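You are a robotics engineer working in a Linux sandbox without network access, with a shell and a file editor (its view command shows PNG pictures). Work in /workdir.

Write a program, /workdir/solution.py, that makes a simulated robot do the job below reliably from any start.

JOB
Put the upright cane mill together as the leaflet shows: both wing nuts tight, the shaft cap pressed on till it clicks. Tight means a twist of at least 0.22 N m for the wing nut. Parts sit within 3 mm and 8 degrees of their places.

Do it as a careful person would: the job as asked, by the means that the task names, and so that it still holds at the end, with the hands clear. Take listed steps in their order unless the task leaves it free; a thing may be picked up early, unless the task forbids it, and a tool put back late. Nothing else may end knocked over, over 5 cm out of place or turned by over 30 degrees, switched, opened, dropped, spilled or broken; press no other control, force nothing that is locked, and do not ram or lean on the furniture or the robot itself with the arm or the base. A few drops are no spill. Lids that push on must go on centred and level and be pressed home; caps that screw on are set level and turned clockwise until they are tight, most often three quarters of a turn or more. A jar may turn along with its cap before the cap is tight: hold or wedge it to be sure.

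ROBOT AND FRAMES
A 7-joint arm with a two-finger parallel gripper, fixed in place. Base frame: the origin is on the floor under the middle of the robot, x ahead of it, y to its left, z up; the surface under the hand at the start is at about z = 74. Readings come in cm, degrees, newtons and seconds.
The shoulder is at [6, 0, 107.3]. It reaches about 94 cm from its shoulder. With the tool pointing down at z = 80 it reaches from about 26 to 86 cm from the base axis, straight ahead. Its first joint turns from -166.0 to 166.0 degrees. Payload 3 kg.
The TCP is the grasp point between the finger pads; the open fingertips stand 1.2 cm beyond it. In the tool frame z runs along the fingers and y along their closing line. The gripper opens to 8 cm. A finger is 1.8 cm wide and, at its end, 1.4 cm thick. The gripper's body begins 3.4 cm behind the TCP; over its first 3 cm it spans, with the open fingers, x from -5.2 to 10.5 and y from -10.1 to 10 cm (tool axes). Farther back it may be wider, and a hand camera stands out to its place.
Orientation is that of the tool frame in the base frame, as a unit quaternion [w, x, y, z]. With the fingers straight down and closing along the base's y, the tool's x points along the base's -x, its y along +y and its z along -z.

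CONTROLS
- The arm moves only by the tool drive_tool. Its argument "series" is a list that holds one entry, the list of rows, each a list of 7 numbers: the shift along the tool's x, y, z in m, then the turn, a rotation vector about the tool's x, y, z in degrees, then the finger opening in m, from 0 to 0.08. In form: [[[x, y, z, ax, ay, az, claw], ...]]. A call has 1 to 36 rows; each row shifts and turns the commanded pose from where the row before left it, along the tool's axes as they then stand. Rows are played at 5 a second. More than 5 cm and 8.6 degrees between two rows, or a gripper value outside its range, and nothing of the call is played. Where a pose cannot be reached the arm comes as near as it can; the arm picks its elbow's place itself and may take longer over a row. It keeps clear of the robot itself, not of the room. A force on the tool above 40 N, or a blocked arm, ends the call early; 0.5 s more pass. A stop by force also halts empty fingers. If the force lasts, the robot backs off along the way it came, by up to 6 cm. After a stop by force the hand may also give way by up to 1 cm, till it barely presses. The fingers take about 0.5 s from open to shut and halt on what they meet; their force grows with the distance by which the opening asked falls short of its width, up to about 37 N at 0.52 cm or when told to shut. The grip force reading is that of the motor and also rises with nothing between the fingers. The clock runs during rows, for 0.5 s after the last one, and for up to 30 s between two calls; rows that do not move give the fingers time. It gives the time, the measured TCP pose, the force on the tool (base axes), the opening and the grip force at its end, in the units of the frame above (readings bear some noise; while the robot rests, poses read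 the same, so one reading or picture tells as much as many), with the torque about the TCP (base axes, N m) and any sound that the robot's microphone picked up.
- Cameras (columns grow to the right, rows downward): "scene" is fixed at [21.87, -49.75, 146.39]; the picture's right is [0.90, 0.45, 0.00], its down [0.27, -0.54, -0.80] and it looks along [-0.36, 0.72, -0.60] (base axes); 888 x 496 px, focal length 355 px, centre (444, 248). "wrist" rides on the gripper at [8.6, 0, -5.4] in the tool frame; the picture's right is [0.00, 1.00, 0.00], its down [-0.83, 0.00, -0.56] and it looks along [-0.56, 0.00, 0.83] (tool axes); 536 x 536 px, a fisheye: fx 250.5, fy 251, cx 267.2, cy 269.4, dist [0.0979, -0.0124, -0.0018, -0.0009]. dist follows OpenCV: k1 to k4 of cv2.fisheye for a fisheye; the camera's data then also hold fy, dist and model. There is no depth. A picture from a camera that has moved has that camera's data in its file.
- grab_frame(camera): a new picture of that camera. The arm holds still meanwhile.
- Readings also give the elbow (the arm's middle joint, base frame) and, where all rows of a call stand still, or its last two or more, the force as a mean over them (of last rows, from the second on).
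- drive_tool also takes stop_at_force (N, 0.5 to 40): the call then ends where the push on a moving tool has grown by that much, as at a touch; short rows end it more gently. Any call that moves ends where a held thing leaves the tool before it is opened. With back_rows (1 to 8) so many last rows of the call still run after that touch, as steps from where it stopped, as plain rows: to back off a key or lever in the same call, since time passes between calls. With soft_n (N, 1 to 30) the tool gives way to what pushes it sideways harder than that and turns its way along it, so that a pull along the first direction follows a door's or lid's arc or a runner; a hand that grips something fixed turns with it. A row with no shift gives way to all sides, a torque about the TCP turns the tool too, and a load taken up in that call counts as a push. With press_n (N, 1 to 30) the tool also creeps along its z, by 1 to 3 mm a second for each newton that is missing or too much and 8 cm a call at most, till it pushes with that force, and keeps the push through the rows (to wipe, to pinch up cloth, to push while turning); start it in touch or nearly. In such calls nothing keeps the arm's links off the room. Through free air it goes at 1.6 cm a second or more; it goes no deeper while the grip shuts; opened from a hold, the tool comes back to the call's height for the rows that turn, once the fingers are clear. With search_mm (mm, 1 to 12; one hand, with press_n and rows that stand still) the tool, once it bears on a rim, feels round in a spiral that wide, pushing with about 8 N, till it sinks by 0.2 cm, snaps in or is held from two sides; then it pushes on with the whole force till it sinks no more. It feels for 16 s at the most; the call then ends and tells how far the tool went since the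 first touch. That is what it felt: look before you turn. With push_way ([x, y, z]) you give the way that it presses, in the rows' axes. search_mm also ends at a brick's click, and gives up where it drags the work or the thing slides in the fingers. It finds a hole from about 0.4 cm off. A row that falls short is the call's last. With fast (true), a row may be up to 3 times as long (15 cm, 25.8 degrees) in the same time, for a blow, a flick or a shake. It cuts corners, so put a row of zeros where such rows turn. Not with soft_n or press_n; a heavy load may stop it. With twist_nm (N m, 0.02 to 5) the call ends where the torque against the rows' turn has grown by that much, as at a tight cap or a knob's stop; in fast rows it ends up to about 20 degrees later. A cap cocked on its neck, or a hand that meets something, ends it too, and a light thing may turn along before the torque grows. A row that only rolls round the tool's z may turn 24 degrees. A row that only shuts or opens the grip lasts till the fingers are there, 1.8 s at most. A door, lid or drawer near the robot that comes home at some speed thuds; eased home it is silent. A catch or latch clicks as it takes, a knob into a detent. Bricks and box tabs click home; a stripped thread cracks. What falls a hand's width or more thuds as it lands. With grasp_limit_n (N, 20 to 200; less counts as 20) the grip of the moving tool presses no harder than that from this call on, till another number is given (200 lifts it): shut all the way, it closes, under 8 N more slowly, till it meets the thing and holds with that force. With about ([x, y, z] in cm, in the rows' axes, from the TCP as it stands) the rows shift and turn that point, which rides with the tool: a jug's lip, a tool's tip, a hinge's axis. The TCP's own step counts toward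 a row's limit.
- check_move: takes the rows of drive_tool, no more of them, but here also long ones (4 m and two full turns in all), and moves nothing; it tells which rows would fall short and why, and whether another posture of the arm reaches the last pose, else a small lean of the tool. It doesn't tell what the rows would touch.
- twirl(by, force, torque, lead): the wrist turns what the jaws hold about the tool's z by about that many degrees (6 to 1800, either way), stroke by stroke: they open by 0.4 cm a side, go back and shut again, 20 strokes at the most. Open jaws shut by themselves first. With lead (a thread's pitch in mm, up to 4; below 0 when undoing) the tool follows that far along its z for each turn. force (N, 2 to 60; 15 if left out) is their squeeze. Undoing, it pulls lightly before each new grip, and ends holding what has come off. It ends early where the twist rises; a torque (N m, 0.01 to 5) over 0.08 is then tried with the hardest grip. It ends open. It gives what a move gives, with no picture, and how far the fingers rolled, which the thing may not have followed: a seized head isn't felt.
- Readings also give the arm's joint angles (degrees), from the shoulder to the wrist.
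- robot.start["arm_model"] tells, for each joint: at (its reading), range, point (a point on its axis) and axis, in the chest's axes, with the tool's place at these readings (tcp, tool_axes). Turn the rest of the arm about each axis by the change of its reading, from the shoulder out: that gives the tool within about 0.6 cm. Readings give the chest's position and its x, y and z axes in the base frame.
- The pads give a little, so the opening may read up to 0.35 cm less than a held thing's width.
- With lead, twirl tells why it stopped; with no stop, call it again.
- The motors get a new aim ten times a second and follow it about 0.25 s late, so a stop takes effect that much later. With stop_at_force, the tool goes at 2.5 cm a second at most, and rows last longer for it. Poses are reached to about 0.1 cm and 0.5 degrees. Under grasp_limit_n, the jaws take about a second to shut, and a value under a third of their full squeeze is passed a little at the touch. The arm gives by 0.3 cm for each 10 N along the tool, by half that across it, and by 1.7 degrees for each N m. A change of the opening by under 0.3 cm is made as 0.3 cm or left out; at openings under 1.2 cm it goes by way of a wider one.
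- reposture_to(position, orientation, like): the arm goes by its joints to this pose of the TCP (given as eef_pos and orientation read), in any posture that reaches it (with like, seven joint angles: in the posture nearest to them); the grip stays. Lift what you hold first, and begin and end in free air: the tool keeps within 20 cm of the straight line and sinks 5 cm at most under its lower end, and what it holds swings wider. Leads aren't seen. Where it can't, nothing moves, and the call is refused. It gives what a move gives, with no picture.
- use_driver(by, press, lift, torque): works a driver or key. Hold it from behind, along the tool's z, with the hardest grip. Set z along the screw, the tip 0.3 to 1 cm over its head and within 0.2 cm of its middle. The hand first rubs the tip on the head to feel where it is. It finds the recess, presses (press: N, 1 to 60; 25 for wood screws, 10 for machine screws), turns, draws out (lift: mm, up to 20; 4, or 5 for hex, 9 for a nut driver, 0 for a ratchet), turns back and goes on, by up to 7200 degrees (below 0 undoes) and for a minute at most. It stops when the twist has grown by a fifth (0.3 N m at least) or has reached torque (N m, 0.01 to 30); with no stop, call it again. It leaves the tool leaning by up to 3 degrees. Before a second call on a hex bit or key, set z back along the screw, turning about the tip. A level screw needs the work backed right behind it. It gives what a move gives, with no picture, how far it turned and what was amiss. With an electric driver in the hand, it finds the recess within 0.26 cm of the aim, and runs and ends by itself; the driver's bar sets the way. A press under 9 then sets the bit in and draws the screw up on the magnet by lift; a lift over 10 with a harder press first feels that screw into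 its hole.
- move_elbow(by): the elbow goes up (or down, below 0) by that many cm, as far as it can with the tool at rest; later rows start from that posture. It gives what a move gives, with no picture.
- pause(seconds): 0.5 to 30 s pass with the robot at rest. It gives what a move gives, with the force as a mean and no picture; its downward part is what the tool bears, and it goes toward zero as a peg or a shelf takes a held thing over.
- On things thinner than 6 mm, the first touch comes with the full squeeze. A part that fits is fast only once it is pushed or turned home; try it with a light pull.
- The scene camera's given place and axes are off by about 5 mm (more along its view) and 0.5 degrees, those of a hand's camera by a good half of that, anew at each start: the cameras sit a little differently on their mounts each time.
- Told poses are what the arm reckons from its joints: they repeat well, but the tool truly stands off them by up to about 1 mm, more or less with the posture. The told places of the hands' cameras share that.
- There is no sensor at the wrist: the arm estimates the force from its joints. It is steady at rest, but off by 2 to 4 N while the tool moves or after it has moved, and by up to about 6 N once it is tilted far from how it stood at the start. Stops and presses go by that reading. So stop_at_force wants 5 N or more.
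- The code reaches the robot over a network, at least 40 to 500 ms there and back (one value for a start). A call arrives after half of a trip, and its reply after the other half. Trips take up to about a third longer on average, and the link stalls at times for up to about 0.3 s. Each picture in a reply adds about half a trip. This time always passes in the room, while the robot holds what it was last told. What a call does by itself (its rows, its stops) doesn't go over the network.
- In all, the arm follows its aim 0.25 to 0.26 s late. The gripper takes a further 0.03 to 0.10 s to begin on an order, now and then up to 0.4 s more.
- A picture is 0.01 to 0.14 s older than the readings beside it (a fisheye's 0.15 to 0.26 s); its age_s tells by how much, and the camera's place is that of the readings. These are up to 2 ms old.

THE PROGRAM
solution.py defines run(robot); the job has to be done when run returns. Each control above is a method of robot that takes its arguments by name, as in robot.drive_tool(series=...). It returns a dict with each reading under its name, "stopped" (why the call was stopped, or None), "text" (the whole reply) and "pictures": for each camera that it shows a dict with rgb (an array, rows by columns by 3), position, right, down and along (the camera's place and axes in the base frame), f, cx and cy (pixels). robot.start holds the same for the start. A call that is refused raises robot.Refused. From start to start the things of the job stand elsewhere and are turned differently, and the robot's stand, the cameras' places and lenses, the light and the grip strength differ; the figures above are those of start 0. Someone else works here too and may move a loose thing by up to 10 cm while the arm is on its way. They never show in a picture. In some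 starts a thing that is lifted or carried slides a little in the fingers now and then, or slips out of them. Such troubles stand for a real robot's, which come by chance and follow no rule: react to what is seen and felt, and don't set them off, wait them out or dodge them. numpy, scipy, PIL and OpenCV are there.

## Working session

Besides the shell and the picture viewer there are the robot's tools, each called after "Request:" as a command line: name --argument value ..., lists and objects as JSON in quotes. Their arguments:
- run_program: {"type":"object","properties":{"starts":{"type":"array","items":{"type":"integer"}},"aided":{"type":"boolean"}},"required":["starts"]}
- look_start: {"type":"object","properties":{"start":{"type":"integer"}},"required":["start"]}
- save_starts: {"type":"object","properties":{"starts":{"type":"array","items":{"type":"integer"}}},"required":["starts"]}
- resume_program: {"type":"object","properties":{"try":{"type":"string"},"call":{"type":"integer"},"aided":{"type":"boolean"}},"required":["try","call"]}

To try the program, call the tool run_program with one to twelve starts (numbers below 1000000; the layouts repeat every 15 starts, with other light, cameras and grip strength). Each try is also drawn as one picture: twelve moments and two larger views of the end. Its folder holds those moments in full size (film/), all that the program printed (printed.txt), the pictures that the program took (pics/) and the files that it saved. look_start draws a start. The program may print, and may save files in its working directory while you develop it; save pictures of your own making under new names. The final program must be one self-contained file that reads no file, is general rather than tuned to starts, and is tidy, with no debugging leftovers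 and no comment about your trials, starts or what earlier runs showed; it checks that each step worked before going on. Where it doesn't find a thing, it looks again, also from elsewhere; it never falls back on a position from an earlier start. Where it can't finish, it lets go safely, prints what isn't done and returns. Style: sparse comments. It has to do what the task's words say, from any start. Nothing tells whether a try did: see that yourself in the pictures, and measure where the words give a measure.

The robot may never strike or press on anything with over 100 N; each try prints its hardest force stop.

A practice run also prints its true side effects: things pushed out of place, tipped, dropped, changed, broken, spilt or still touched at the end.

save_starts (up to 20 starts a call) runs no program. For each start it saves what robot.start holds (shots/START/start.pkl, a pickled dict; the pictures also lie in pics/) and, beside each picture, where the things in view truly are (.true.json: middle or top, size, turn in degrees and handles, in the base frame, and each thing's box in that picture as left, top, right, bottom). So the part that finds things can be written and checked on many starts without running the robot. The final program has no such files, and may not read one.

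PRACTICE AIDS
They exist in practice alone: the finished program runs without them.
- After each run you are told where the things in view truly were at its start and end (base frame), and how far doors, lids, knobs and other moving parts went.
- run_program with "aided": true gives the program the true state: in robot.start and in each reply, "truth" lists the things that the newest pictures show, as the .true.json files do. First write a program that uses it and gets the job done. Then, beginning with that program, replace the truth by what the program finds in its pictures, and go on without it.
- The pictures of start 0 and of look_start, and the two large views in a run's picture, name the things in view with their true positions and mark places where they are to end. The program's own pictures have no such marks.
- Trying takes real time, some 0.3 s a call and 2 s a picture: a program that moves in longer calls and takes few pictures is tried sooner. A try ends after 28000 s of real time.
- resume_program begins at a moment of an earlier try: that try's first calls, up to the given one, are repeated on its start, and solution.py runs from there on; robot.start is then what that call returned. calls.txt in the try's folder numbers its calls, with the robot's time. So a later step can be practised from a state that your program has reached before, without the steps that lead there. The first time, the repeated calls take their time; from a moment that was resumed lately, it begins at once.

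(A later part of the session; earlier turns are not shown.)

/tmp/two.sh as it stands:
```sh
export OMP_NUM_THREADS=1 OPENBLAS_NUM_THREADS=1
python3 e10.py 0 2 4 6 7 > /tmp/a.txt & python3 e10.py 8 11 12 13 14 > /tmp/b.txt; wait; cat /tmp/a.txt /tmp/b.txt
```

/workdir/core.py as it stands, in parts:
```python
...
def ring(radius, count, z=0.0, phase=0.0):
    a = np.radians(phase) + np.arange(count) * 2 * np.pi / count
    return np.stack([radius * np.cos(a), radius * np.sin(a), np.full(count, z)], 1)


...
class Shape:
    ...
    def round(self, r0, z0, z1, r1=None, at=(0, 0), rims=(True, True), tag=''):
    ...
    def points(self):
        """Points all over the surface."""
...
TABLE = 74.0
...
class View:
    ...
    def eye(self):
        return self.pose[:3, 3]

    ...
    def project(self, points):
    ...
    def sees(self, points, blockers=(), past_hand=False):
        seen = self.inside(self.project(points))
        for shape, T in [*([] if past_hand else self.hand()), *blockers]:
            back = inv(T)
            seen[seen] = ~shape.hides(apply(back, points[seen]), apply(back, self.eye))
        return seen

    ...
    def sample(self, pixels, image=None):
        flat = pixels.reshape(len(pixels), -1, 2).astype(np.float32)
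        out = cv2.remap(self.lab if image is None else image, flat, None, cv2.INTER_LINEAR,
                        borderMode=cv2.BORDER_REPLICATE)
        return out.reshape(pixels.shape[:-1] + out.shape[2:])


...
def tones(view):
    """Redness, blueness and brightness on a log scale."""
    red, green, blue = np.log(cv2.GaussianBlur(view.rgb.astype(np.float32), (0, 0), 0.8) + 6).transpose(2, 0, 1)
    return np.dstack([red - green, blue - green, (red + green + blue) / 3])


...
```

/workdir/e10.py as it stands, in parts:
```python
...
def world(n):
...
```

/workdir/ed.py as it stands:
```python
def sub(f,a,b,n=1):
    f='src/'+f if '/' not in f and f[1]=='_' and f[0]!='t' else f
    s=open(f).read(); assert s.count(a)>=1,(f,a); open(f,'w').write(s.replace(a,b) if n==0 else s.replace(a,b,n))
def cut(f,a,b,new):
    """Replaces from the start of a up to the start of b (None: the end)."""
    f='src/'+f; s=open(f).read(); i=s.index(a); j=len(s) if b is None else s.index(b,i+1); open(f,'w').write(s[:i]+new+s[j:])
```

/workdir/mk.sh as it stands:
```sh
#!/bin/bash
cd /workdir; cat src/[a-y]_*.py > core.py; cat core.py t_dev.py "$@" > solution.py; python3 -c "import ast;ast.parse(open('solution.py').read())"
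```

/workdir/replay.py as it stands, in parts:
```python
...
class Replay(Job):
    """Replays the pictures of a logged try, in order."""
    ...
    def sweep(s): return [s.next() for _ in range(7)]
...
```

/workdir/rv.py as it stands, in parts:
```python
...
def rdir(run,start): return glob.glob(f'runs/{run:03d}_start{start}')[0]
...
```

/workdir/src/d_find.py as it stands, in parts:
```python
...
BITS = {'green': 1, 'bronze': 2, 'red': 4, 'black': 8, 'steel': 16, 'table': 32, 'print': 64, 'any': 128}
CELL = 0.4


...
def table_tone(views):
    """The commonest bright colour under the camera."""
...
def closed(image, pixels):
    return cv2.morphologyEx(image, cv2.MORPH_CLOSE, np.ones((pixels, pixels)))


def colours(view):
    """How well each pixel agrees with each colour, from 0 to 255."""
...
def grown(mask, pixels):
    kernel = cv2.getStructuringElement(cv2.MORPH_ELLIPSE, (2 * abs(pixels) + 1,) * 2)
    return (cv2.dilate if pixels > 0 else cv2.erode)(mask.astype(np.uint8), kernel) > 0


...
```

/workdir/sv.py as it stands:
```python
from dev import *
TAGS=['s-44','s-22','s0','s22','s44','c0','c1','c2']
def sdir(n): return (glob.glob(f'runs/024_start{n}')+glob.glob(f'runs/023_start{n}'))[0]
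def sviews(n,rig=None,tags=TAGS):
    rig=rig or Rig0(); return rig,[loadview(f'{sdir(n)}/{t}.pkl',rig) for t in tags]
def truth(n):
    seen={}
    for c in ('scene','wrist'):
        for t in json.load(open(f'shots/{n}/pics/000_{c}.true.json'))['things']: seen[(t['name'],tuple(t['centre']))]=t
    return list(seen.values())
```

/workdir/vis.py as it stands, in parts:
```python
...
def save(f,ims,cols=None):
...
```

```bash
cd /workdir && sed -n 50,150p src/d_find.py && cat e40.py && cat two.sh && cat t_dev.py
```

```text
    @property
    def fallen(self):
        """Whether it has to be set upright before it can go in."""
        return self.lying and self.kind not in ROLLERS + ('plate',)

    @property
    def sure(self):
        usual = abs(tilt_of(self.pose) - LOOKS[self.kind].rests[0][0][0]) < 3
        return usual and self.score > (1.35 if LOOKS[self.kind].colours[0] == 'steel' else 1.05)


def best_of(things):
    return max(filter(None, things), key=lambda thing: thing.score, default=None)


def ramp(x, zero, one):
    return np.clip((x - zero) / (one - zero), 0, 1)


def tones(view):
    """Redness, blueness and brightness on a log scale."""
    red, green, blue = np.log(cv2.GaussianBlur(view.rgb.astype(np.float32), (0, 0), 0.8) + 6).transpose(2, 0, 1)
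    return np.dstack([red - green, blue - green, (red + green + blue) / 3])


def table_tone(views):
    """The commonest bright colour under the camera."""
    disc = np.vstack([ring(r, 8 * r) for r in range(2, 30)])
    found = []
    for view in views:
        points = disc + [*view.eye[:2], TABLE]
        found.append(view.sample(view.project(points[view.sees(points)]), tones(view)))
    found = np.vstack(found)
    found = found[found[:, 2] > np.percentile(found[:, 2], 40), :2]
    counts, reds, blues = np.histogram2d(*found.T, 100, [(-0.5, 0.5), (-0.7, 0.3)])
    i, j = np.unravel_index(ndimage.gaussian_filter(counts, 1.5).argmax(), counts.shape)
    return np.median(found[np.linalg.norm(found - [reds[i], blues[j]], axis=1) < 0.06], 0)


def closed(image, pixels):
    return cv2.morphologyEx(image, cv2.MORPH_CLOSE, np.ones((pixels, pixels)))


def colours(view):
    """How well each pixel agrees with each colour, from 0 to 255."""
    if view.colours is None:
        red, blue, light = (tones(view) - [*view.rig.tone, 0]).astype(np.float32).transpose(2, 0, 1)
        plain = light[(np.abs(red) < 0.06) & (np.abs(blue) < 0.06) & (light > 4.2)]
        light = light - (np.median(plain) if len(plain) else 5.0)
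        cool = blue - 0.15 * np.maximum(light, -1)
        detail = ramp(np.abs(light - cv2.GaussianBlur(light, (0, 0), 1.6)), 0.015, 0.04)
        found = {'green': ramp(red, -0.15, -0.3) * ramp(blue, 0.2, 0.1),
                 'bronze': ramp(blue - 0.1 * light, -0.1, -0.25) * ramp(red, -0.05, 0.05),
                 'red': ramp(red + 0.5 * blue, 0.4, 0.65),
                 'black': ramp(light, -0.7, -1.1) * ramp(blue, -0.1, 0.03) * ramp(np.abs(red), 0.35, 0.2)}
        dull = 1 - cv2.dilate(np.max([*found.values(), ramp(light, -0.7, -1)], 0), np.ones((7, 7)))
        mirroring = 0.8 * dull * cv2.erode(closed(detail, 7), np.ones((3, 3)))
        found['steel'] = np.maximum(mirroring, ramp(cool, 0.03, 0.09) * ramp(np.abs(red + 0.03), 0.25, 0.15) * ramp(light, -1.6, -1.1))
        found['table'] = ramp(np.abs(cool), 0.09, 0.05) * ramp(np.abs(red), 0.13, 0.08) * ramp(light, -1, -0.7)
        found['print'] = closed(detail, 17)
        view.colours = {name: np.round(255 * shown).astype(np.uint8) for name, shown in found.items()}
    return view.colours


def silhouette(view, shape, T):
    mask = np.zeros(view.rgb.shape[:2], np.uint8)
    faces = np.vstack([solid.faces for solid in shape.solids])
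    t = np.arange(4)[:, None] / 4
    rims = (faces[:, :, None] * (1 - t) + np.roll(faces, -1, 1)[:, :, None] * t).reshape(len(faces), -1, 3)
    for rim in np.round(view.project(apply(T, rims))).astype(np.int32):
        cv2.fillPoly(mask, [rim], 1)
    return mask


def grown(mask, pixels):
    kernel = cv2.getStructuringElement(cv2.MORPH_ELLIPSE, (2 * abs(pixels) + 1,) * 2)
    return (cv2.dilate if pixels > 0 else cv2.erode)(mask.astype(np.uint8), kernel) > 0


@functools.lru_cache(None)
def resting(kind, tilt, roll=0):
    """The pose on the floor z = 0 with the thing's core over the origin."""
    T = ry(roll) @ rx(tilt) @ shift(-np.array(LOOKS[kind].core))
    return raised(T, -apply(T, SHAPES[kind].corners)[:, 2].min())


@functools.lru_cache(None)
def probes(kind):
    """Points of a thing that show its colour, and points beside it that do not."""
    shape, inside, beside = SHAPES[kind], SHAPES[kind].points, np.zeros((0, 3))
    if kind == 'leaflet':
        card = np.array([(x, y, 0) for x in range(-24, 25, 4) for y in (-4, -2, 2, 5, 9, 14)])
        points, on = np.maximum(apply(rx(62), card), [-99, -99, 0]), (np.abs(card[:, 0]) < 21) & (card[:, 1] > 0)
        return points[on], points[~on]
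    if kind in ('frame', 'rack', 'plate'):
        level = np.mgrid[-15:15.1:1.5, -12:12.1:1.5, 0:1].reshape(3, -1).T + UP * 0.8 * LOOKS[kind].core[2]
        distance = shape.distance(level)
        return level[(distance < 0) & (shape.distance(level * [1.3, 1.3, 1]) > -0.1)], level[(distance > 0.6) & (distance < 2.6)]
    if kind in ('long', 'short'):
        axis = np.arange(0.5, 17, 0.6)[:, None] * UP
from replay import *
import sys
cv2.setNumThreads(1)
np.set_printoptions(precision=2,suppress=True,linewidth=200)
d=rdir(*map(int,sys.argv[1:3])); j=Replay(d)
os_=Scan.search; oe=Scan.explain
def explain(s,kind,spot):
    b=oe(s,kind,spot)
    if kind in ROLLERS:
        v=best_views(s.views,spot+UP*2,s.known,5)
        print(' ',kind,b.core,round(tilt_of(b.pose)),'%.2f sh %.2f longness %.2f'%(b.score,b.share,longness(b.pose,v,s.known)),[x.n for x in v])
    return b
Scan.explain=explain
def search(s,kinds,floor=0.0):
    r=os_(s,kinds,floor)
    if 'long' in kinds: print('=>',[(t.kind,t.core,round(t.score,2)) for t in r],len(s.views))
    return r
Scan.search=search
j.take_stock()
ims=[]
for t in j.world.things:
    if t.kind in ROLLERS and not t.lying:
        V=best_views([Shot(d,n).view for n in range(1,j.k+1)],t.core,j.world.blockers(t.core,t),5)
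        for v in V:
            c=v.project(apply(t.pose,[0,0,11])); ims.append(overlay(v,[(t.shape,t.pose)][:0],256,centre=tuple(int(x) for x in np.clip(c,90,445)),half=90,g=.8))
            cv2.putText(ims[-1],'v%d %.2f'%(v.n,longness(t.pose,[v],j.world.blockers(t.core,t))),(4,16),0,.5,(255,0,0),1)
save('v/a.png',ims,5)
#!/bin/bash
export OMP_NUM_THREADS=1 OPENBLAS_NUM_THREADS=1
(python3 $1 0 > /tmp/a.txt 2>&1 & python3 $1 1 > /tmp/b.txt 2>&1; wait); cat /tmp/a.txt /tmp/b.txt | sort


# ---- dev harness
import pickle, time, traceback
np.set_printoptions(precision=2, suppress=True, linewidth=200)
LOG = open('log.txt', 'w')
class DevArm(Arm):
    n = 0; t = 0; calls = 0
    def read(s, reply):
        Arm.read(s, reply); s.t = reply['t']; s.calls += 1
        if 'heard' in s.text or s.stopped and 'changed by as much' not in s.stopped and 'torque grew' not in s.stopped:
            print('%4.0f    ! %s %s' % (s.t, s.stopped or '', [l for l in s.text.split('\n') if 'heard' in l]), s.tool[:3, 3], s.force, s.opening, file=LOG, flush=True)
    def look(s):
        picture = s.robot.grab_frame(camera='wrist')['pictures']['wrist']; s.calls += 1
        s.mounts.append(inv(s.tool) @ camera_pose(picture))
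        d = dict(picture); d['grip'] = s.opening; d['mount'] = s.mount; d['told_mount'] = s.told_mount; s.n += 1
        w = s.job.world
        d['things'] = [(t.kind, t.pose, t.score, t.seated) for t in w.things]; d['joints'] = s.joints; d['call'] = s.calls - 1
        d['held'] = s.job.held and (w.things.index(s.job.held), s.job.grip)
        pickle.dump(d, open('v%03d.pkl' % s.n, 'wb'))
        v = View(picture, s, s.opening); v.n = s.n
        return v
def dump(job, name):
    w = job.world
    pickle.dump(dict(things=[(t.kind, t.pose, t.score, t.seated) for t in w.things], cells=w.cells.astype(np.float32), on_table=w.on_table,
                     mount=job.arm.mount, told_mount=job.arm.told_mount, tone=job.arm.tone, bearing=job.bearing, kin=job.kin.__dict__), open(name + '.pkl', 'wb'))
class DevJob(Job):
    troubles = 0
    def note(s, text):
        s.troubles += text.startswith('TROUBLE')
        print('%4.0f %s' % (s.arm.t, text), file=LOG, flush=True)
    def recover(s, *a):
        try: return Job.recover(s, *a)
        except Trouble as e:
            s.note(f'TROUBLE in recovering: {e} | {s.arm.stopped}'); raise
    def fill_seats(s):
        try: return Job.fill_seats(s)
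        except Trouble as e:
            s.note(f'GAVE UP: {e}'); raise
    def take_stock_anew(s):
        Job.take_stock_anew(s)
        for t in s.world.things:
            if not t.seated: s.note('anew %s %s %.0f %.0f %.2f' % (t.kind, t.core, yaw_of(t.pose), tilt_of(t.pose), t.score))
    def take_stock(s):
        Job.take_stock(s); dump(s, 'world')
        for t in s.world.things: s.note('%s %s %.0f %.0f %.2f' % (t.kind, t.core, yaw_of(t.pose), tilt_of(t.pose), t.score))
STATE = None
def restore(robot):
    import base64, zlib
    S = pickle.loads(zlib.decompress(base64.b64decode(STATE)))
    arm = DevArm.__new__(DevArm); arm.robot = robot; arm.kin = Kinematics.__new__(Kinematics); arm.kin.__dict__.update(S['kin'])
    arm.heard = ''; arm.read(robot.start); arm.claw = 0 if S['held'] else arm.opening; arm.mounts = []; arm.mount, arm.told_mount = S['mount'], S['told_mount']
    job = arm.job = DevJob(robot, arm); w = job.world; arm.tone, job.bearing = S['tone'], S['bearing']
    grid = np.mgrid[18:98:CELL, -75:75:CELL, 0:1].transpose(1, 2, 3, 0)[:, :, 0]
    w.cells = apply(shift(*arm.kin.shoulder[:2], TABLE) @ rz(job.bearing), grid); w.on_table = S['on_table']
    for k, T, sc, seated in S['things']:
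        t = Thing(k, T, sc); t.seated = seated; w.things.append(t)
    if S['last'] is not None: w.things[S['last']].seated = True
    if S['held']: job.held, job.grip, job.width = w.things[S['held'][0]], S['held'][1], arm.opening
    dump(job, 'world')
    return arm, job
def body(job):
    job.assemble()
def run(robot):
    t0 = time.process_time(); end = 'ok'; cv2.setNumThreads(1)
    if STATE: arm, job = restore(robot)
    else: arm = DevArm(robot, robot.start); job = arm.job = DevJob(robot, arm)
    try:
        if not STATE: job.take_stock()
        body(job)
    except Exception as e:
        end = repr(e); job.note(traceback.format_exc()[-700:])
    job.stand_clear(); job.note(f'END {job.left_undone()}')
    print(end, '| seated', sum(t.seated for t in job.world.things), 'troubles', job.troubles, 'pics', arm.n, 'cpu %.0f' % (time.process_time() - t0), 'MB', __import__('resource').getrusage(0).ru_maxrss // 1024)
```

```bash
cd /workdir && cat rv.py replay.py && cat e27.py && ls runs | tail -8 && ls runs/$(ls runs | tail -1)
```

```text
from sv import *
def rdir(run,start): return glob.glob(f'runs/{run:03d}_start{start}')[0]
class Shot:
    """A logged picture with the world as it then stood."""
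    def __init__(s,d,n):
        s.p=p=load(f'{d}/v{n:03d}.pkl'); W=load(f'{d}/world.pkl') if glob.glob(f'{d}/world.pkl') else None
        s.rig=Rig0(); s.rig.mount,s.rig.told_mount=(W['mount'],W['told_mount']) if W else (p['mount'],p['told_mount'])
        s.view=View(p,s.rig,p['grip']); s.view.n=n
        s.kin=Kinematics(load('shots/0/start.pkl'))
        s.world=w=World(s.kin)
        if W: s.kin.__dict__.update(W.get('kin',{})); w.cells,w.on_table=W['cells'].astype(float),W['on_table']; s.tone=s.rig.tone=W['tone']
        for k,T,sc,seated in p['things']:
            t=Thing(k,T,sc); t.seated=seated; w.things.append(t)
        s.held=p['held'] and w.things[p['held'][0]]; s.grip=p['held'] and p['held'][1]; s.joints=p['joints']
        if s.held: s.held.pose=s.view.tool@s.grip
    def job(s):
        j=Job.__new__(Job); j.world,j.kin,j.tone,j.held,j.grip=s.world,s.kin,s.tone,s.held or None,s.grip; j.note=print; return j
    def image(s,size=420,half=None,kinds=None,centre=None,g=.8):
        items=[(t.shape,t.pose) for t in s.world.things if kinds is None or t.kind in kinds]
        im=overlay(s.view,items,size,centre=((268,268) if half is None else (267,330)) if centre is None else centre,half=half or 268,g=g)
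        cv2.putText(im,'v%d'%s.view.n,(4,16),0,.5,(255,255,0),1); return im
def sheet(d,ns,cols=3,**k): save('v/a.png',[Shot(d,n).image(**k) for n in ns],cols)
from rv import *
import resource,time
class Replay(Job):
    """Replays the pictures of a logged try, in order."""
    def __init__(s,d):
        n=int(d.split('start')[1]); s.d=d; s.k=0; W=load(d+'/world.pkl'); s.W=W
        s.kin=Kinematics(load(f'shots/{n%15}/start.pkl')); s.kin.__dict__.update(W.get('kin',{})); s.world=World(s.kin); s.held=None
        s.arm=Rig0(); s.arm.told_mount=W['told_mount']; s.arm.mount=W['told_mount'].copy(); s.arm.average_mount=lambda:None
    def next(s):
        s.k+=1; p=load(f'{s.d}/v{s.k:03d}.pkl'); v=View(p,s.arm,p['grip']); v.n=s.k; return v
    def find_bearing(s): return s.W['bearing']
    def sweep(s): return [s.next() for _ in range(7)]
    def inspect(s,point,count=2,lowest=15): return [s.next() for _ in range(count)]
    def note(s,t): print(t)
if __name__=='__main__':
    import sys,cProfile,pstats
    cv2.setNumThreads(1)
    j=Replay(rdir(*map(int,sys.argv[1:3]))); print('base MB',resource.getrusage(0).ru_maxrss//1024, 'cpu',time.process_time())
    pr=cProfile.Profile(); pr.runcall(j.take_stock)
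    print('views',j.k,'MB',resource.getrusage(0).ru_maxrss//1024,'cpu',time.process_time())
    pstats.Stats(pr).sort_stats('cumtime').print_stats(22)
# first-pass regression over all logged surveys
from replay import *
import sys
cv2.setNumThreads(1)
class P(Replay):
    def make_sure(s,kinds,views,inspected): raise StopIteration
ds=sorted(d[:-10] for d in glob.glob('runs/*/world.pkl') if not d.startswith(('runs/025','runs/028')))
best={int(d.split('start')[1])%15:d for d in ds if not d.endswith(('031_start68','031_start74','031_start73','029_start38','033_start93','036_start112','034_start96'))}
ds=[d for d in ds if d>='runs/030']
if len(sys.argv)>2: ds=[rdir(*map(int,a.split(':'))) for a in sys.argv[1:]]
else: ds=ds[int(sys.argv[1])::2]
for d in ds:
    j=P(d); n=int(d.split('start')[1])%15; ref=[(k,apply(T,LOOKS[k].core)) for k,T,_,_ in load(best[n]+'/world.pkl')['things'] if k!='nut']
    ref+=[('nut',np.array(t['centre'])) for t in truth(n) if 'nut' in t['name']]
    try: j.take_stock()
    except StopIteration: pass
    out=[]
    for k,c in ref:
        t=min((t for t in j.world.things if t.kind==k),key=lambda t:np.linalg.norm(t.core-c),default=None)
        e=np.linalg.norm(t.core-c) if t else 99
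        if e>0.6 or not t.sure and k!='nut': out.append('%s %.1f/%.2f'%(k[:4],e,t.score if t else 0)+('!!' if e>1.5 else ''))
    print(d[5:].replace('_start',':'),' '.join(out),flush=True)
036_start103
036_start104
036_start105
036_start106
036_start107
036_start109
036_start111
036_start112
calls.txt
film
film.png
log.txt
pics
printed.txt
solution.py
v001.pkl
v002.pkl
v003.pkl
v004.pkl
v005.pkl
v006.pkl
v007.pkl
v008.pkl
v009.pkl
v010.pkl
v011.pkl
v012.pkl
v013.pkl
v014.pkl
v015.pkl
v016.pkl
v017.pkl
v018.pkl
v019.pkl
v020.pkl
v021.pkl
v022.pkl
v023.pkl
v024.pkl
v025.pkl
v026.pkl
v027.pkl
v028.pkl
v029.pkl
v030.pkl
v031.pkl
v032.pkl
v033.pkl
v034.pkl
v035.pkl
v036.pkl
v037.pkl
v038.pkl
v039.pkl
v040.pkl
v041.pkl
v042.pkl
v043.pkl
v044.pkl
v045.pkl
v046.pkl
v047.pkl
v048.pkl
v049.pkl
v050.pkl
v051.pkl
v052.pkl
v053.pkl
v054.pkl
v055.pkl
v056.pkl
v057.pkl
v058.pkl
v059.pkl
v060.pkl
v061.pkl
v062.pkl
v063.pkl
v064.pkl
v065.pkl
v066.pkl
v067.pkl
v068.pkl
v069.pkl
v070.pkl
v071.pkl
v072.pkl
v073.pkl
v074.pkl
v075.pkl
v076.pkl
v077.pkl
v078.pkl
v079.pkl
v080.pkl
v081.pkl
v082.pkl
v083.pkl
v084.pkl
v085.pkl
v086.pkl
v087.pkl
v088.pkl
v089.pkl
v090.pkl
v091.pkl
v092.pkl
v093.pkl
v094.pkl
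v095.pkl
v096.pkl
v097.pkl
v098.pkl
v099.pkl
v100.pkl
v101.pkl
v102.pkl
v103.pkl
v104.pkl
v105.pkl
v106.pkl
v107.pkl
v108.pkl
v109.pkl
v110.pkl
v111.pkl
v112.pkl
v113.pkl
v114.pkl
world.pkl
```

```bash
cd /workdir && cat > e42.py <<'EOF'
from replay import *
import sys
cv2.setNumThreads(1)
ds=sorted(d[:-10] for d in glob.glob('runs/*/world.pkl'))
ds=[d for d in ds if d>='runs/029']
for d in ds:
    j=Replay(d); V=j.sweep()
    disc = np.vstack([ring(r, 8 * r) for r in range(2, 30)])
    F=[];M=[]
    for v in V:
        p=disc+[*v.eye[:2],TABLE]; px=v.project(p[v.sees(p)])
        F.append(v.sample(px,tones(v))); M.append(v.sample(px,v.rgb).max(1))
    F=np.vstack(F);M=np.concatenate(M)
    def tone(found):
        found = found[found[:, 2] > np.percentile(found[:, 2], 40), :2]
        counts, reds, blues = np.histogram2d(*found.T, 100, [(-0.5, 0.5), (-0.7, 0.3)])
        i, k = np.unravel_index(ndimage.gaussian_filter(counts, 1.5).argmax(), counts.shape)
        return np.median(found[np.linalg.norm(found - [reds[i], blues[k]], axis=1) < 0.06], 0)
    print(d[5:], 'clip %.2f'%(M>=248).mean(), 'p70 %d'%np.percentile(M,70), tone(F).round(2), tone(F[M<248]).round(2))
EOF
python3 e42.py | awk '{ if ($3>0.02) print }'
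```

```text
031_start64 clip 0.03 p70 210 [ 0.11 -0.17] [ 0.12 -0.17]
032_start86 clip 0.03 p70 209 [ 0.04 -0.07] [ 0.04 -0.07]
034_start108 clip 0.03 p70 209 [ 0.07 -0.17] [ 0.07 -0.17]
034_start96 clip 0.03 p70 222 [ 0.19 -0.24] [ 0.19 -0.24]
034_start97 clip 0.14 p70 227 [ 0.06 -0.22] [ 0.07 -0.23]
034_start99 clip 0.04 p70 210 [ 0.05 -0.12] [ 0.05 -0.12]
036_start105 clip 0.41 p70 254 [ 0.01 -0.12] [ 0.06 -0.17]
```

```bash
cd /workdir && cp src/d_find.py /tmp/d_find.bak && python3 - <<'EOF'
from ed import *
sub('d_find.py','''        points = disc + [*view.eye[:2], TABLE]
        found.append(view.sample(view.project(points[view.sees(points)]), tones(view)))
''','''        points = disc + [*view.eye[:2], TABLE]
        pixels = view.project(points[view.sees(points)])
        found.append(view.sample(pixels, tones(view))[view.sample(pixels, view.rgb).max(1) < BURNT])
''')
sub('d_find.py','''CELL = 0.4
''','''CELL, BURNT = 0.4, 248
''')
sub('d_find.py','''        found['print'] = closed(detail, 17)
''','''        found['print'] = closed(detail, 17)
        burnt = grown(grown(cv2.GaussianBlur(view.rgb, (0, 0), 1).max(2) >= BURNT, -6), 6)
        found['steel'][burnt], found['table'][burnt] = mirroring[burnt], 1
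''')
EOF
./mk.sh; cat > e43.py <<'EOF'
from replay import *
import sys
d=rdir(*map(int,sys.argv[1:3])); j=Replay(d); V=j.sweep(); j.arm.tone=table_tone(V); print(j.arm.tone)
ims=[]
for v in V[2:6]:
    ims.append(cv2.resize(v.rgb,(330,330)))
for c in ('steel','table'):
    for v in V[2:6]: ims.append(cv2.resize(np.dstack([colours(v)[c]]*3),(330,330)))
save('v/a.png',ims,4)
EOF
rm -f v/a.png; python3 e43.py 36 105; python3 e27.py 36:105 34:97
```

```text
[ 0.056 -0.173]
036:105 shor 0.2/1.34 shor 0.2/1.35
034:97 shor 0.3/1.42
```

View /workdir/v/a.png

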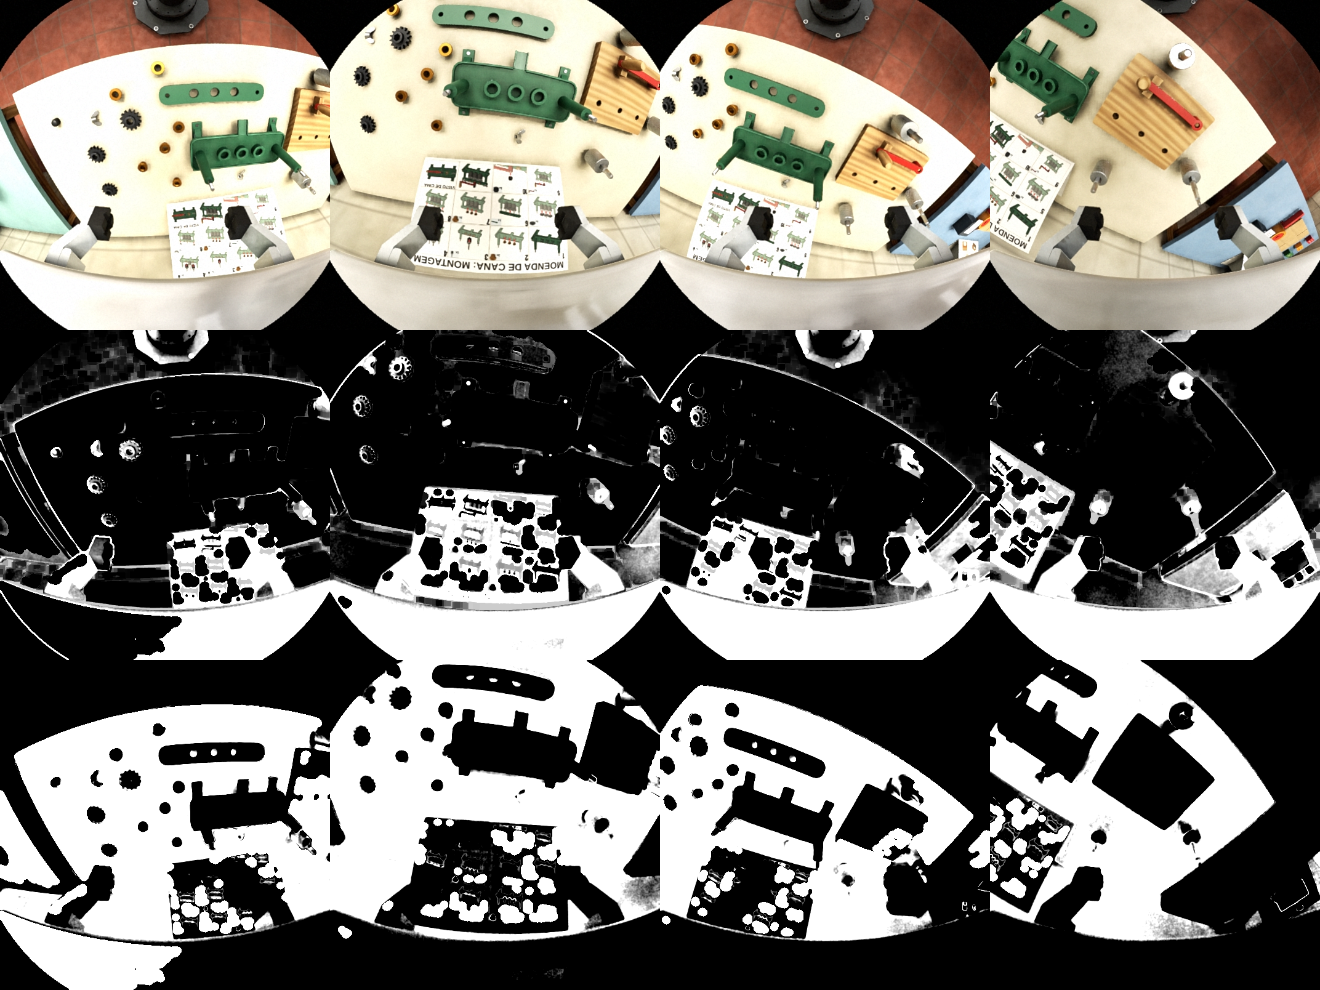

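Request:
run_program --starts '[113,114,115,116,117,118,119,120]'

```text
start 113: the program ran to its end; ended at 1124 s after 617 calls; force stops 2, the hardest at 40 N; side effects: none; picture: runs/037_start113/film.png
truly, at the start (base frame, cm): bronze bush middle [40.8, 0.5, 75.1], turned 173.0 degrees; bronze bush middle [41.1, -23.4, 75.1], turned -28.0 degrees; bronze bush middle [74.6, -26.3, 75.1], turned 12.0 degrees; bronze bush middle [48.1, -33.1, 75.1], turned 124.0 degrees; bronze bush middle [48.8, -19.1, 75.1], turned -122.0 degrees; bronze bush middle [58.1, -14.8, 75.1], turned 180.0 degrees; short roller middle [76.3, 34.1, 80.5], turned -68.0 degrees; black gear middle [49.0, -11.0, 75.1], turned -146.0 degrees; long drive roller middle [39.6, 19.0, 82.6], turned -111.0 degrees; black gear middle [68.3, -4.9, 75.1], turned -19.0 degrees; short roller middle [72.6, 19.9, 80.5], turned -12.0 degrees; black gear middle [59.1, -6.5, 75.1], turned -126.0 degrees; green bridge plate middle [48.6, 8.9, 74.7], turned 91.0 degrees; red crank middle [45.7, 46.2, 81.4], turned -93.0 degrees; wing nut middle [68.7, 10.0, 74.7], turned 7.0 degrees; wing nut middle [79.2, -11.4, 74.7], turned -87.0 degrees
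truly, at the end (base frame, cm): bronze bush middle [62.0, 8.9, 89.9], turned 77.0 degrees; bronze bush middle [62.1, 19.1, 89.9], turned -94.0 degrees; bronze bush middle [62.1, 14.0, 89.9], turned 46.0 degrees; short roller middle [61.9, 8.9, 84.9], turned 94.0 degrees; black gear middle [62.1, 19.1, 87.5], turned -25.0 degrees; long drive roller middle [62.1, 14.0, 87.0], turned -151.0 degrees; black gear middle [61.9, 8.9, 87.5], turned -25.0 degrees; short roller middle [62.1, 19.1, 84.9], turned -26.0 degrees; black gear middle [62.1, 14.0, 87.5], turned -92.0 degrees; green bridge plate middle [62.0, 14.0, 89.5], turned -90.0 degrees; red crank middle [62.0, 6.4, 95.6], turned -90.0 degrees; wing nut middle [62.0, 2.5, 91.4], turned -149.0 degrees; wing nut middle [62.0, 25.5, 91.4], turned -55.0 degrees; black shaft cap middle [62.1, 13.9, 95.5], turned -115.0 degrees
ok | seated 17 troubles 1 pics 110 cpu 177 MB 355

start 114: the program ran to its end; ended at 1105 s after 639 calls; force stops 0; side effects: none; picture: runs/037_start114/film.png
truly, at the start (base frame, cm): bronze bush middle [64.8, -5.7, 75.1], turned -107.0 degrees; bronze bush middle [70.9, 0.8, 75.1], turned -43.0 degrees; bronze bush middle [50.2, -8.2, 75.1], turned 5.0 degrees; bronze bush middle [58.7, -21.1, 75.1], turned 86.0 degrees; bronze bush middle [71.7, -15.4, 75.1], turned 75.0 degrees; bronze bush middle [79.5, 22.9, 75.1], turned -125.0 degrees; short roller middle [85.5, 33.7, 80.5], turned -56.0 degrees; black gear middle [57.8, -13.2, 75.1], turned 59.0 degrees; long drive roller middle [50.2, 47.0, 82.6], turned -138.0 degrees; black gear middle [71.6, -7.1, 75.1], turned 10.0 degrees; short roller middle [60.7, 29.9, 80.5], turned 2.0 degrees; black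 gear middle [81.1, -9.8, 75.1], turned -74.0 degrees; green bridge plate middle [50.9, 19.4, 74.7], turned -87.0 degrees; red crank middle [62.6, 52.8, 81.4], turned -74.0 degrees; wing nut middle [73.8, -23.5, 74.7], turned 46.0 degrees; wing nut middle [87.5, -20.0, 74.7], turned -100.0 degrees
truly, at the end (base frame, cm): bronze bush middle [72.0, 19.0, 89.9], turned -25.0 degrees; bronze bush middle [71.9, 13.9, 89.9], turned 71.0 degrees; bronze bush middle [72.0, 24.1, 89.9], turned -170.0 degrees; short roller middle [71.9, 13.9, 84.9], turned 35.0 degrees; black gear middle [72.0, 19.0, 87.5], turned -89.0 degrees; long drive roller middle [72.0, 19.0, 87.0], turned -91.0 degrees; black gear middle [72.0, 24.0, 87.5], turned -26.0 degrees; short roller middle [71.9, 24.0, 84.9], turned 94.0 degrees; black gear middle [71.9, 13.9, 87.5], turned 154.0 degrees; green bridge plate middle [72.0, 19.0, 89.5], turned -90.0 degrees; red crank middle [71.9, 11.4, 95.6], turned -91.0 degrees; wing nut middle [72.0, 30.5, 91.4], turned -17.0 degrees; wing nut middle [72.0, 7.5, 91.4], turned 143.0 degrees; black shaft cap middle [72.0, 19.0, 95.5], turned 21.0 degrees
ok | seated 17 troubles 0 pics 107 cpu 160 MB 354

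start 115: the program ran to its end; ended at 1100 s after 561 calls; force stops 0; side effects: none; picture: runs/037_start115/film.png
truly, at the start (base frame, cm): bronze bush middle [51.8, 24.5, 75.1], turned 110.0 degrees; bronze bush middle [47.1, 16.5, 75.1], turned -125.0 degrees; bronze bush middle [60.7, 9.3, 75.1], turned -138.0 degrees; bronze bush middle [51.9, 3.9, 75.1], turned 18.0 degrees; bronze bush middle [60.6, 47.0, 75.1], turned 105.0 degrees; bronze bush middle [60.3, 16.9, 75.1], turned 98.0 degrees; short roller middle [29.6, 72.2, 80.5], turned -81.0 degrees; black gear middle [80.0, 36.6, 75.1], turned 142.0 degrees; long drive roller middle [19.8, 42.0, 82.6], turned -137.0 degrees; black gear middle [57.9, 28.2, 75.1], turned -59.0 degrees; short roller middle [27.3, 77.0, 76.4], turned 125.0 degrees; black gear middle [68.2, 13.3, 75.1], turned -114.0 degrees; green bridge plate middle [33.3, 31.0, 74.7], turned 107.0 degrees; red crank middle [10.1, 56.9, 81.4], turned -53.0 degrees; wing nut middle [86.2, 24.6, 74.7], turned -84.0 degrees; wing nut middle [75.2, 9.9, 74.7], turned -172.0 degrees
truly, at the end (base frame, cm): bronze bush middle [44.5, 43.2, 89.9], turned -103.0 degrees; bronze bush middle [48.1, 39.5, 89.9], turned 55.0 degrees; bronze bush middle [40.9, 46.7, 89.9], turned 162.0 degrees; short roller middle [40.9, 46.7, 84.9], turned 19.0 degrees; black gear middle [48.2, 39.4, 87.5], turned -160.0 degrees; long drive roller middle [44.5, 43.2, 87.0], turned 16.0 degrees; black gear middle [44.5, 43.1, 87.5], turned -45.0 degrees; short roller middle [48.2, 39.4, 84.9], turned -100.0 degrees; black gear middle [40.9, 46.7, 87.5], turned 19.0 degrees; green bridge plate middle [44.5, 43.1, 89.5], turned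 135.0 degrees; red crank middle [49.9, 37.9, 95.6], turned -44.0 degrees; wing nut middle [36.4, 51.3, 91.4], turned -15.0 degrees; wing nut middle [52.7, 35.0, 91.4], turned -148.0 degrees; black shaft cap middle [44.6, 43.2, 95.5], turned -4.0 degrees
ok | seated 17 troubles 0 pics 93 cpu 210 MB 356

start 116: the program ran to its end; ended at 1061 s after 619 calls; force stops 0; side effects: none; picture: runs/037_start116/film.png
truly, at the start (base frame, cm): bronze bush middle [29.4, 26.6, 75.1], turned 1.0 degrees; bronze bush middle [53.2, 8.6, 75.1], turned 63.0 degrees; bronze bush middle [40.3, 21.0, 75.1], turned 111.0 degrees; bronze bush middle [50.4, 48.2, 75.1], turned 116.0 degrees; bronze bush middle [59.4, 48.3, 75.1], turned 179.0 degrees; bronze bush middle [69.6, 13.4, 75.1], turned -73.0 degrees; short roller middle [2.9, 56.0, 80.5], turned -49.0 degrees; black gear middle [52.8, 27.5, 75.1], turned -113.0 degrees; long drive roller middle [11.7, 46.4, 82.6], turned 102.0 degrees; black gear middle [84.1, 22.0, 75.1], turned 163.0 degrees; short roller middle [34.6, 68.3, 80.5], turned 151.0 degrees; black gear middle [59.4, 19.2, 75.1], turned 74.0 degrees; green bridge plate middle [30.0, 37.1, 74.7], turned 143.0 degrees; red crank middle [10.2, 59.1, 81.4], turned -45.0 degrees; wing nut middle [69.4, 27.3, 74.7], turned -106.0 degrees; wing nut middle [85.0, 32.9, 74.7], turned 164.0 degrees
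truly, at the end (base frame, cm): bronze bush middle [44.6, 43.0, 89.9], turned -46.0 degrees; bronze bush middle [41.0, 46.7, 89.9], turned 94.0 degrees; bronze bush middle [37.5, 50.3, 89.9], turned -63.0 degrees; short roller middle [44.6, 43.1, 84.9], turned 80.0 degrees; black gear middle [41.0, 46.7, 87.5], turned -46.0 degrees; long drive roller middle [41.0, 46.7, 87.0], turned 75.0 degrees; black gear middle [44.6, 43.1, 87.5], turned 19.0 degrees; short roller middle [37.5, 50.3, 84.9], turned 139.0 degrees; black gear middle [37.5, 50.3, 87.5], turned 20.0 degrees; green bridge plate middle [41.0, 46.7, 89.5], turned 135.0 degrees; red crank middle [46.4, 41.3, 95.6], turned -45.0 degrees; wing nut middle [49.2, 38.5, 91.4], turned -153.0 degrees; wing nut middle [32.9, 54.8, 91.4], turned -10.0 degrees; black shaft cap middle [41.1, 46.7, 95.5], turned 5.0 degrees
ok | seated 17 troubles 2 pics 106 cpu 133 MB 355

start 117: the program ran to its end; ended at 1473 s after 737 calls; force stops 0; side effects: none; picture: runs/037_start117/film.png
truly, at the start (base frame, cm): bronze bush middle [57.0, 48.3, 75.1], turned 43.0 degrees; bronze bush middle [65.9, 45.3, 75.1], turned 86.0 degrees; bronze bush middle [38.6, 21.1, 75.1], turned -125.0 degrees; bronze bush middle [48.0, 11.1, 75.1], turned -38.0 degrees; bronze bush middle [56.2, 36.7, 75.1], turned 70.0 degrees; bronze bush middle [52.1, 18.0, 75.1], turned -72.0 degrees; short roller middle [32.6, 67.6, 80.5], turned -12.0 degrees; black gear middle [43.5, 60.3, 75.1], turned -79.0 degrees; long drive roller middle [25.0, 82.0, 82.6], turned 43.0 degrees; black gear middle [45.4, 27.8, 75.1], turned -57.0 degrees; short roller middle [0.1, 57.7, 80.5], turned 75.0 degrees; black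 gear middle [63.6, 18.6, 75.1], turned -32.0 degrees; green bridge plate middle [24.9, 38.2, 74.7], turned -32.0 degrees; red crank middle [3.5, 68.5, 81.4], turned -48.0 degrees; wing nut middle [66.2, 33.3, 74.7], turned 126.0 degrees; wing nut middle [52.0, 51.9, 74.7], turned -1.0 degrees
truly, at the end (base frame, cm): bronze bush middle [30.4, 57.3, 89.9], turned 141.0 degrees; bronze bush middle [37.5, 50.1, 89.9], turned 150.0 degrees; bronze bush middle [34.0, 53.7, 89.9], turned -157.0 degrees; short roller middle [30.4, 57.2, 84.9], turned 80.0 degrees; black gear middle [37.5, 50.1, 87.5], turned -161.0 degrees; long drive roller middle [34.0, 53.8, 87.0], turned -165.0 degrees; black gear middle [30.4, 57.2, 87.5], turned -160.0 degrees; short roller middle [37.5, 50.1, 84.9], turned -100.0 degrees; black gear middle [34.0, 53.7, 87.5], turned -45.0 degrees; green bridge plate middle [34.0, 53.7, 89.5], turned 135.0 degrees; red crank middle [39.3, 48.5, 95.6], turned -45.0 degrees; wing nut middle [25.8, 61.9, 91.4], turned 22.0 degrees; wing nut middle [42.1, 45.6, 91.4], turned -108.0 degrees; black shaft cap middle [34.0, 53.8, 95.5], turned -136.0 degrees
ok | seated 17 troubles 7 pics 161 cpu 325 MB 356

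start 118: the program ran to its end; ended at 1080 s after 578 calls; force stops 0; side effects: none; picture: runs/037_start118/film.png
truly, at the start (base frame, cm): bronze bush middle [52.1, -16.2, 75.1], turned -73.0 degrees; bronze bush middle [51.2, -23.6, 75.1], turned -102.0 degrees; bronze bush middle [45.9, -14.5, 75.1], turned 96.0 degrees; bronze bush middle [40.7, -11.4, 75.1], turned 24.0 degrees; bronze bush middle [67.9, -18.8, 75.1], turned -134.0 degrees; bronze bush middle [60.0, -19.1, 75.1], turned 136.0 degrees; short roller middle [69.2, 60.3, 80.5], turned -112.0 degrees; black gear middle [80.2, -19.2, 75.1], turned 131.0 degrees; long drive roller middle [78.1, 15.2, 79.5], turned -112.0 degrees; black gear middle [69.6, -11.9, 75.1], turned -178.0 degrees; short roller middle [69.8, 51.2, 80.5], turned 69.0 degrees; black gear middle [52.0, -1.5, 75.1], turned 47.0 degrees; green bridge plate middle [44.3, 19.3, 74.7], turned -115.0 degrees; red crank middle [47.2, 47.2, 81.4], turned -86.0 degrees; wing nut middle [62.0, -3.5, 74.7], turned -88.0 degrees; wing nut middle [40.8, -24.5, 74.7], turned 82.0 degrees
truly, at the end (base frame, cm): bronze bush middle [62.0, 24.1, 89.9], turned -5.0 degrees; bronze bush middle [62.0, 19.0, 89.9], turned 125.0 degrees; bronze bush middle [62.0, 13.9, 89.9], turned -46.0 degrees; short roller middle [61.9, 13.8, 84.9], turned -87.0 degrees; black gear middle [62.0, 13.8, 87.5], turned 154.0 degrees; long drive roller middle [62.0, 18.9, 87.0], turned 90.0 degrees; black gear middle [62.1, 24.1, 87.5], turned -26.0 degrees; short roller middle [62.0, 24.1, 84.9], turned -25.0 degrees; black gear middle [61.9, 19.0, 87.5], turned 90.0 degrees; green bridge plate middle [62.0, 19.0, 89.5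], turned -90.0 degrees; red crank middle [62.0, 11.4, 95.6], turned -90.0 degrees; wing nut middle [62.0, 30.5, 91.4], turned -43.0 degrees; wing nut middle [62.0, 7.5, 91.4], turned -179.0 degrees; black shaft cap middle [62.0, 18.9, 95.5], turned 49.0 degrees
ok | seated 17 troubles 0 pics 103 cpu 206 MB 356

start 119: the program ran to its end; ended at 1079 s after 453 calls; force stops 0; side effects: none; picture: runs/037_start119/film.png
truly, at the start (base frame, cm): bronze bush middle [57.8, 6.8, 75.1], turned 27.0 degrees; bronze bush middle [48.3, 13.2, 75.1], turned -58.0 degrees; bronze bush middle [58.1, 39.8, 75.1], turned -31.0 degrees; bronze bush middle [60.9, 13.3, 75.1], turned 11.0 degrees; bronze bush middle [37.4, 22.2, 75.1], turned -97.0 degrees; bronze bush middle [76.8, 25.4, 75.1], turned 170.0 degrees; short roller middle [28.1, 41.5, 80.5], turned -17.0 degrees; black gear middle [61.2, 46.7, 75.1], turned -146.0 degrees; long drive roller middle [29.1, 56.7, 82.8], turned 169.0 degrees; black gear middle [59.8, 25.5, 75.1], turned 62.0 degrees; short roller middle [27.6, 81.9, 80.5], turned 123.0 degrees; black gear middle [85.5, 28.6, 75.1], turned -173.0 degrees; green bridge plate middle [9.8, 48.4, 74.7], turned 134.0 degrees; red crank middle [10.2, 59.1, 81.4], turned -45.0 degrees; wing nut middle [49.2, 58.8, 74.7], turned -178.0 degrees; wing nut middle [70.3, 19.9, 74.7], turned 67.0 degrees
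truly, at the end (base frame, cm): bronze bush middle [41.0, 46.7, 89.9], turned -149.0 degrees; bronze bush middle [37.5, 50.2, 89.9], turned 110.0 degrees; bronze bush middle [48.3, 47.1, 75.1], turned 152.0 degrees; short roller middle [37.5, 50.2, 84.9], turned 79.0 degrees; black gear middle [37.4, 50.2, 87.5], turned -161.0 degrees; long drive roller middle [41.0, 46.7, 87.0], turned 74.0 degrees; black gear middle [41.0, 46.7, 87.5], turned 135.0 degrees; short roller middle [44.6, 43.0, 84.9], turned -101.0 degrees; black gear middle [44.7, 43.0, 87.5], turned 19.0 degrees; green bridge plate middle [41.0, 46.6, 89.5], turned 135.0 degrees; red crank middle [10.2, 59.1, 81.4], turned -45.0 degrees; wing nut middle [71.8, 2.5, 74.8], turned 102.0 degrees; wing nut middle [70.3, 19.9, 74.7], turned 67.0 degrees; black shaft cap middle [65.7, 39.4, 75.0], turned -21.0 degrees
Trouble('no bush can be reached') | seated 12 troubles 4 pics 134 cpu 295 MB 356

start 120: the program ran to its end; ended at 1122 s after 582 calls; force stops 1, the hardest at 40 N; side effects: none; picture: runs/037_start120/film.png
truly, at the start (base frame, cm): bronze bush middle [50.0, 19.4, 75.1], turned 155.0 degrees; bronze bush middle [54.4, 37.8, 75.1], turned -163.0 degrees; bronze bush middle [47.4, 36.8, 75.1], turned 148.0 degrees; bronze bush middle [63.4, 36.5, 75.1], turned -157.0 degrees; bronze bush middle [39.3, 24.0, 75.1], turned 60.0 degrees; bronze bush middle [61.7, 48.5, 75.1], turned -165.0 degrees; short roller middle [8.0, 56.7, 80.5], turned -68.0 degrees; black gear middle [79.6, 32.8, 75.1], turned 66.0 degrees; long drive roller middle [6.5, 85.0, 82.6], turned -46.0 degrees; black gear middle [53.7, 26.0, 75.1], turned -114.0 degrees; short roller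 middle [31.1, 82.5, 80.5], turned -112.0 degrees; black gear middle [69.0, 23.0, 75.1], turned 21.0 degrees; green bridge plate middle [35.0, 37.9, 74.7], turned -46.0 degrees; red crank middle [10.2, 66.2, 81.4], turned -45.0 degrees; wing nut middle [46.5, 64.8, 74.7], turned -139.0 degrees; wing nut middle [58.9, 18.0, 74.7], turned -138.0 degrees
truly, at the end (base frame, cm): bronze bush middle [41.0, 53.8, 89.9], turned 150.0 degrees; bronze bush middle [37.4, 57.4, 89.9], turned -144.0 degrees; bronze bush middle [44.6, 50.1, 89.9], turned 20.0 degrees; short roller middle [37.4, 57.4, 84.9], turned -101.0 degrees; black gear middle [44.6, 50.1, 87.5], turned -160.0 degrees; long drive roller middle [41.0, 53.8, 87.0], turned 76.0 degrees; black gear middle [41.0, 53.7, 87.5], turned -46.0 degrees; short roller middle [44.6, 50.1, 84.9], turned -41.0 degrees; black gear middle [37.4, 57.4, 87.5], turned 19.0 degrees; green bridge plate middle [41.0, 53.8, 89.5], turned -45.0 degrees; red crank middle [46.4, 48.5, 95.6], turned -44.0 degrees; wing nut middle [49.1, 45.6, 91.4], turned -134.0 degrees; wing nut middle [32.9, 61.9, 91.4], turned 12.0 degrees; black shaft cap middle [41.0, 53.8, 95.5], turned -143.0 degrees
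ok | seated 17 troubles 0 pics 98 cpu 152 MB 356
```

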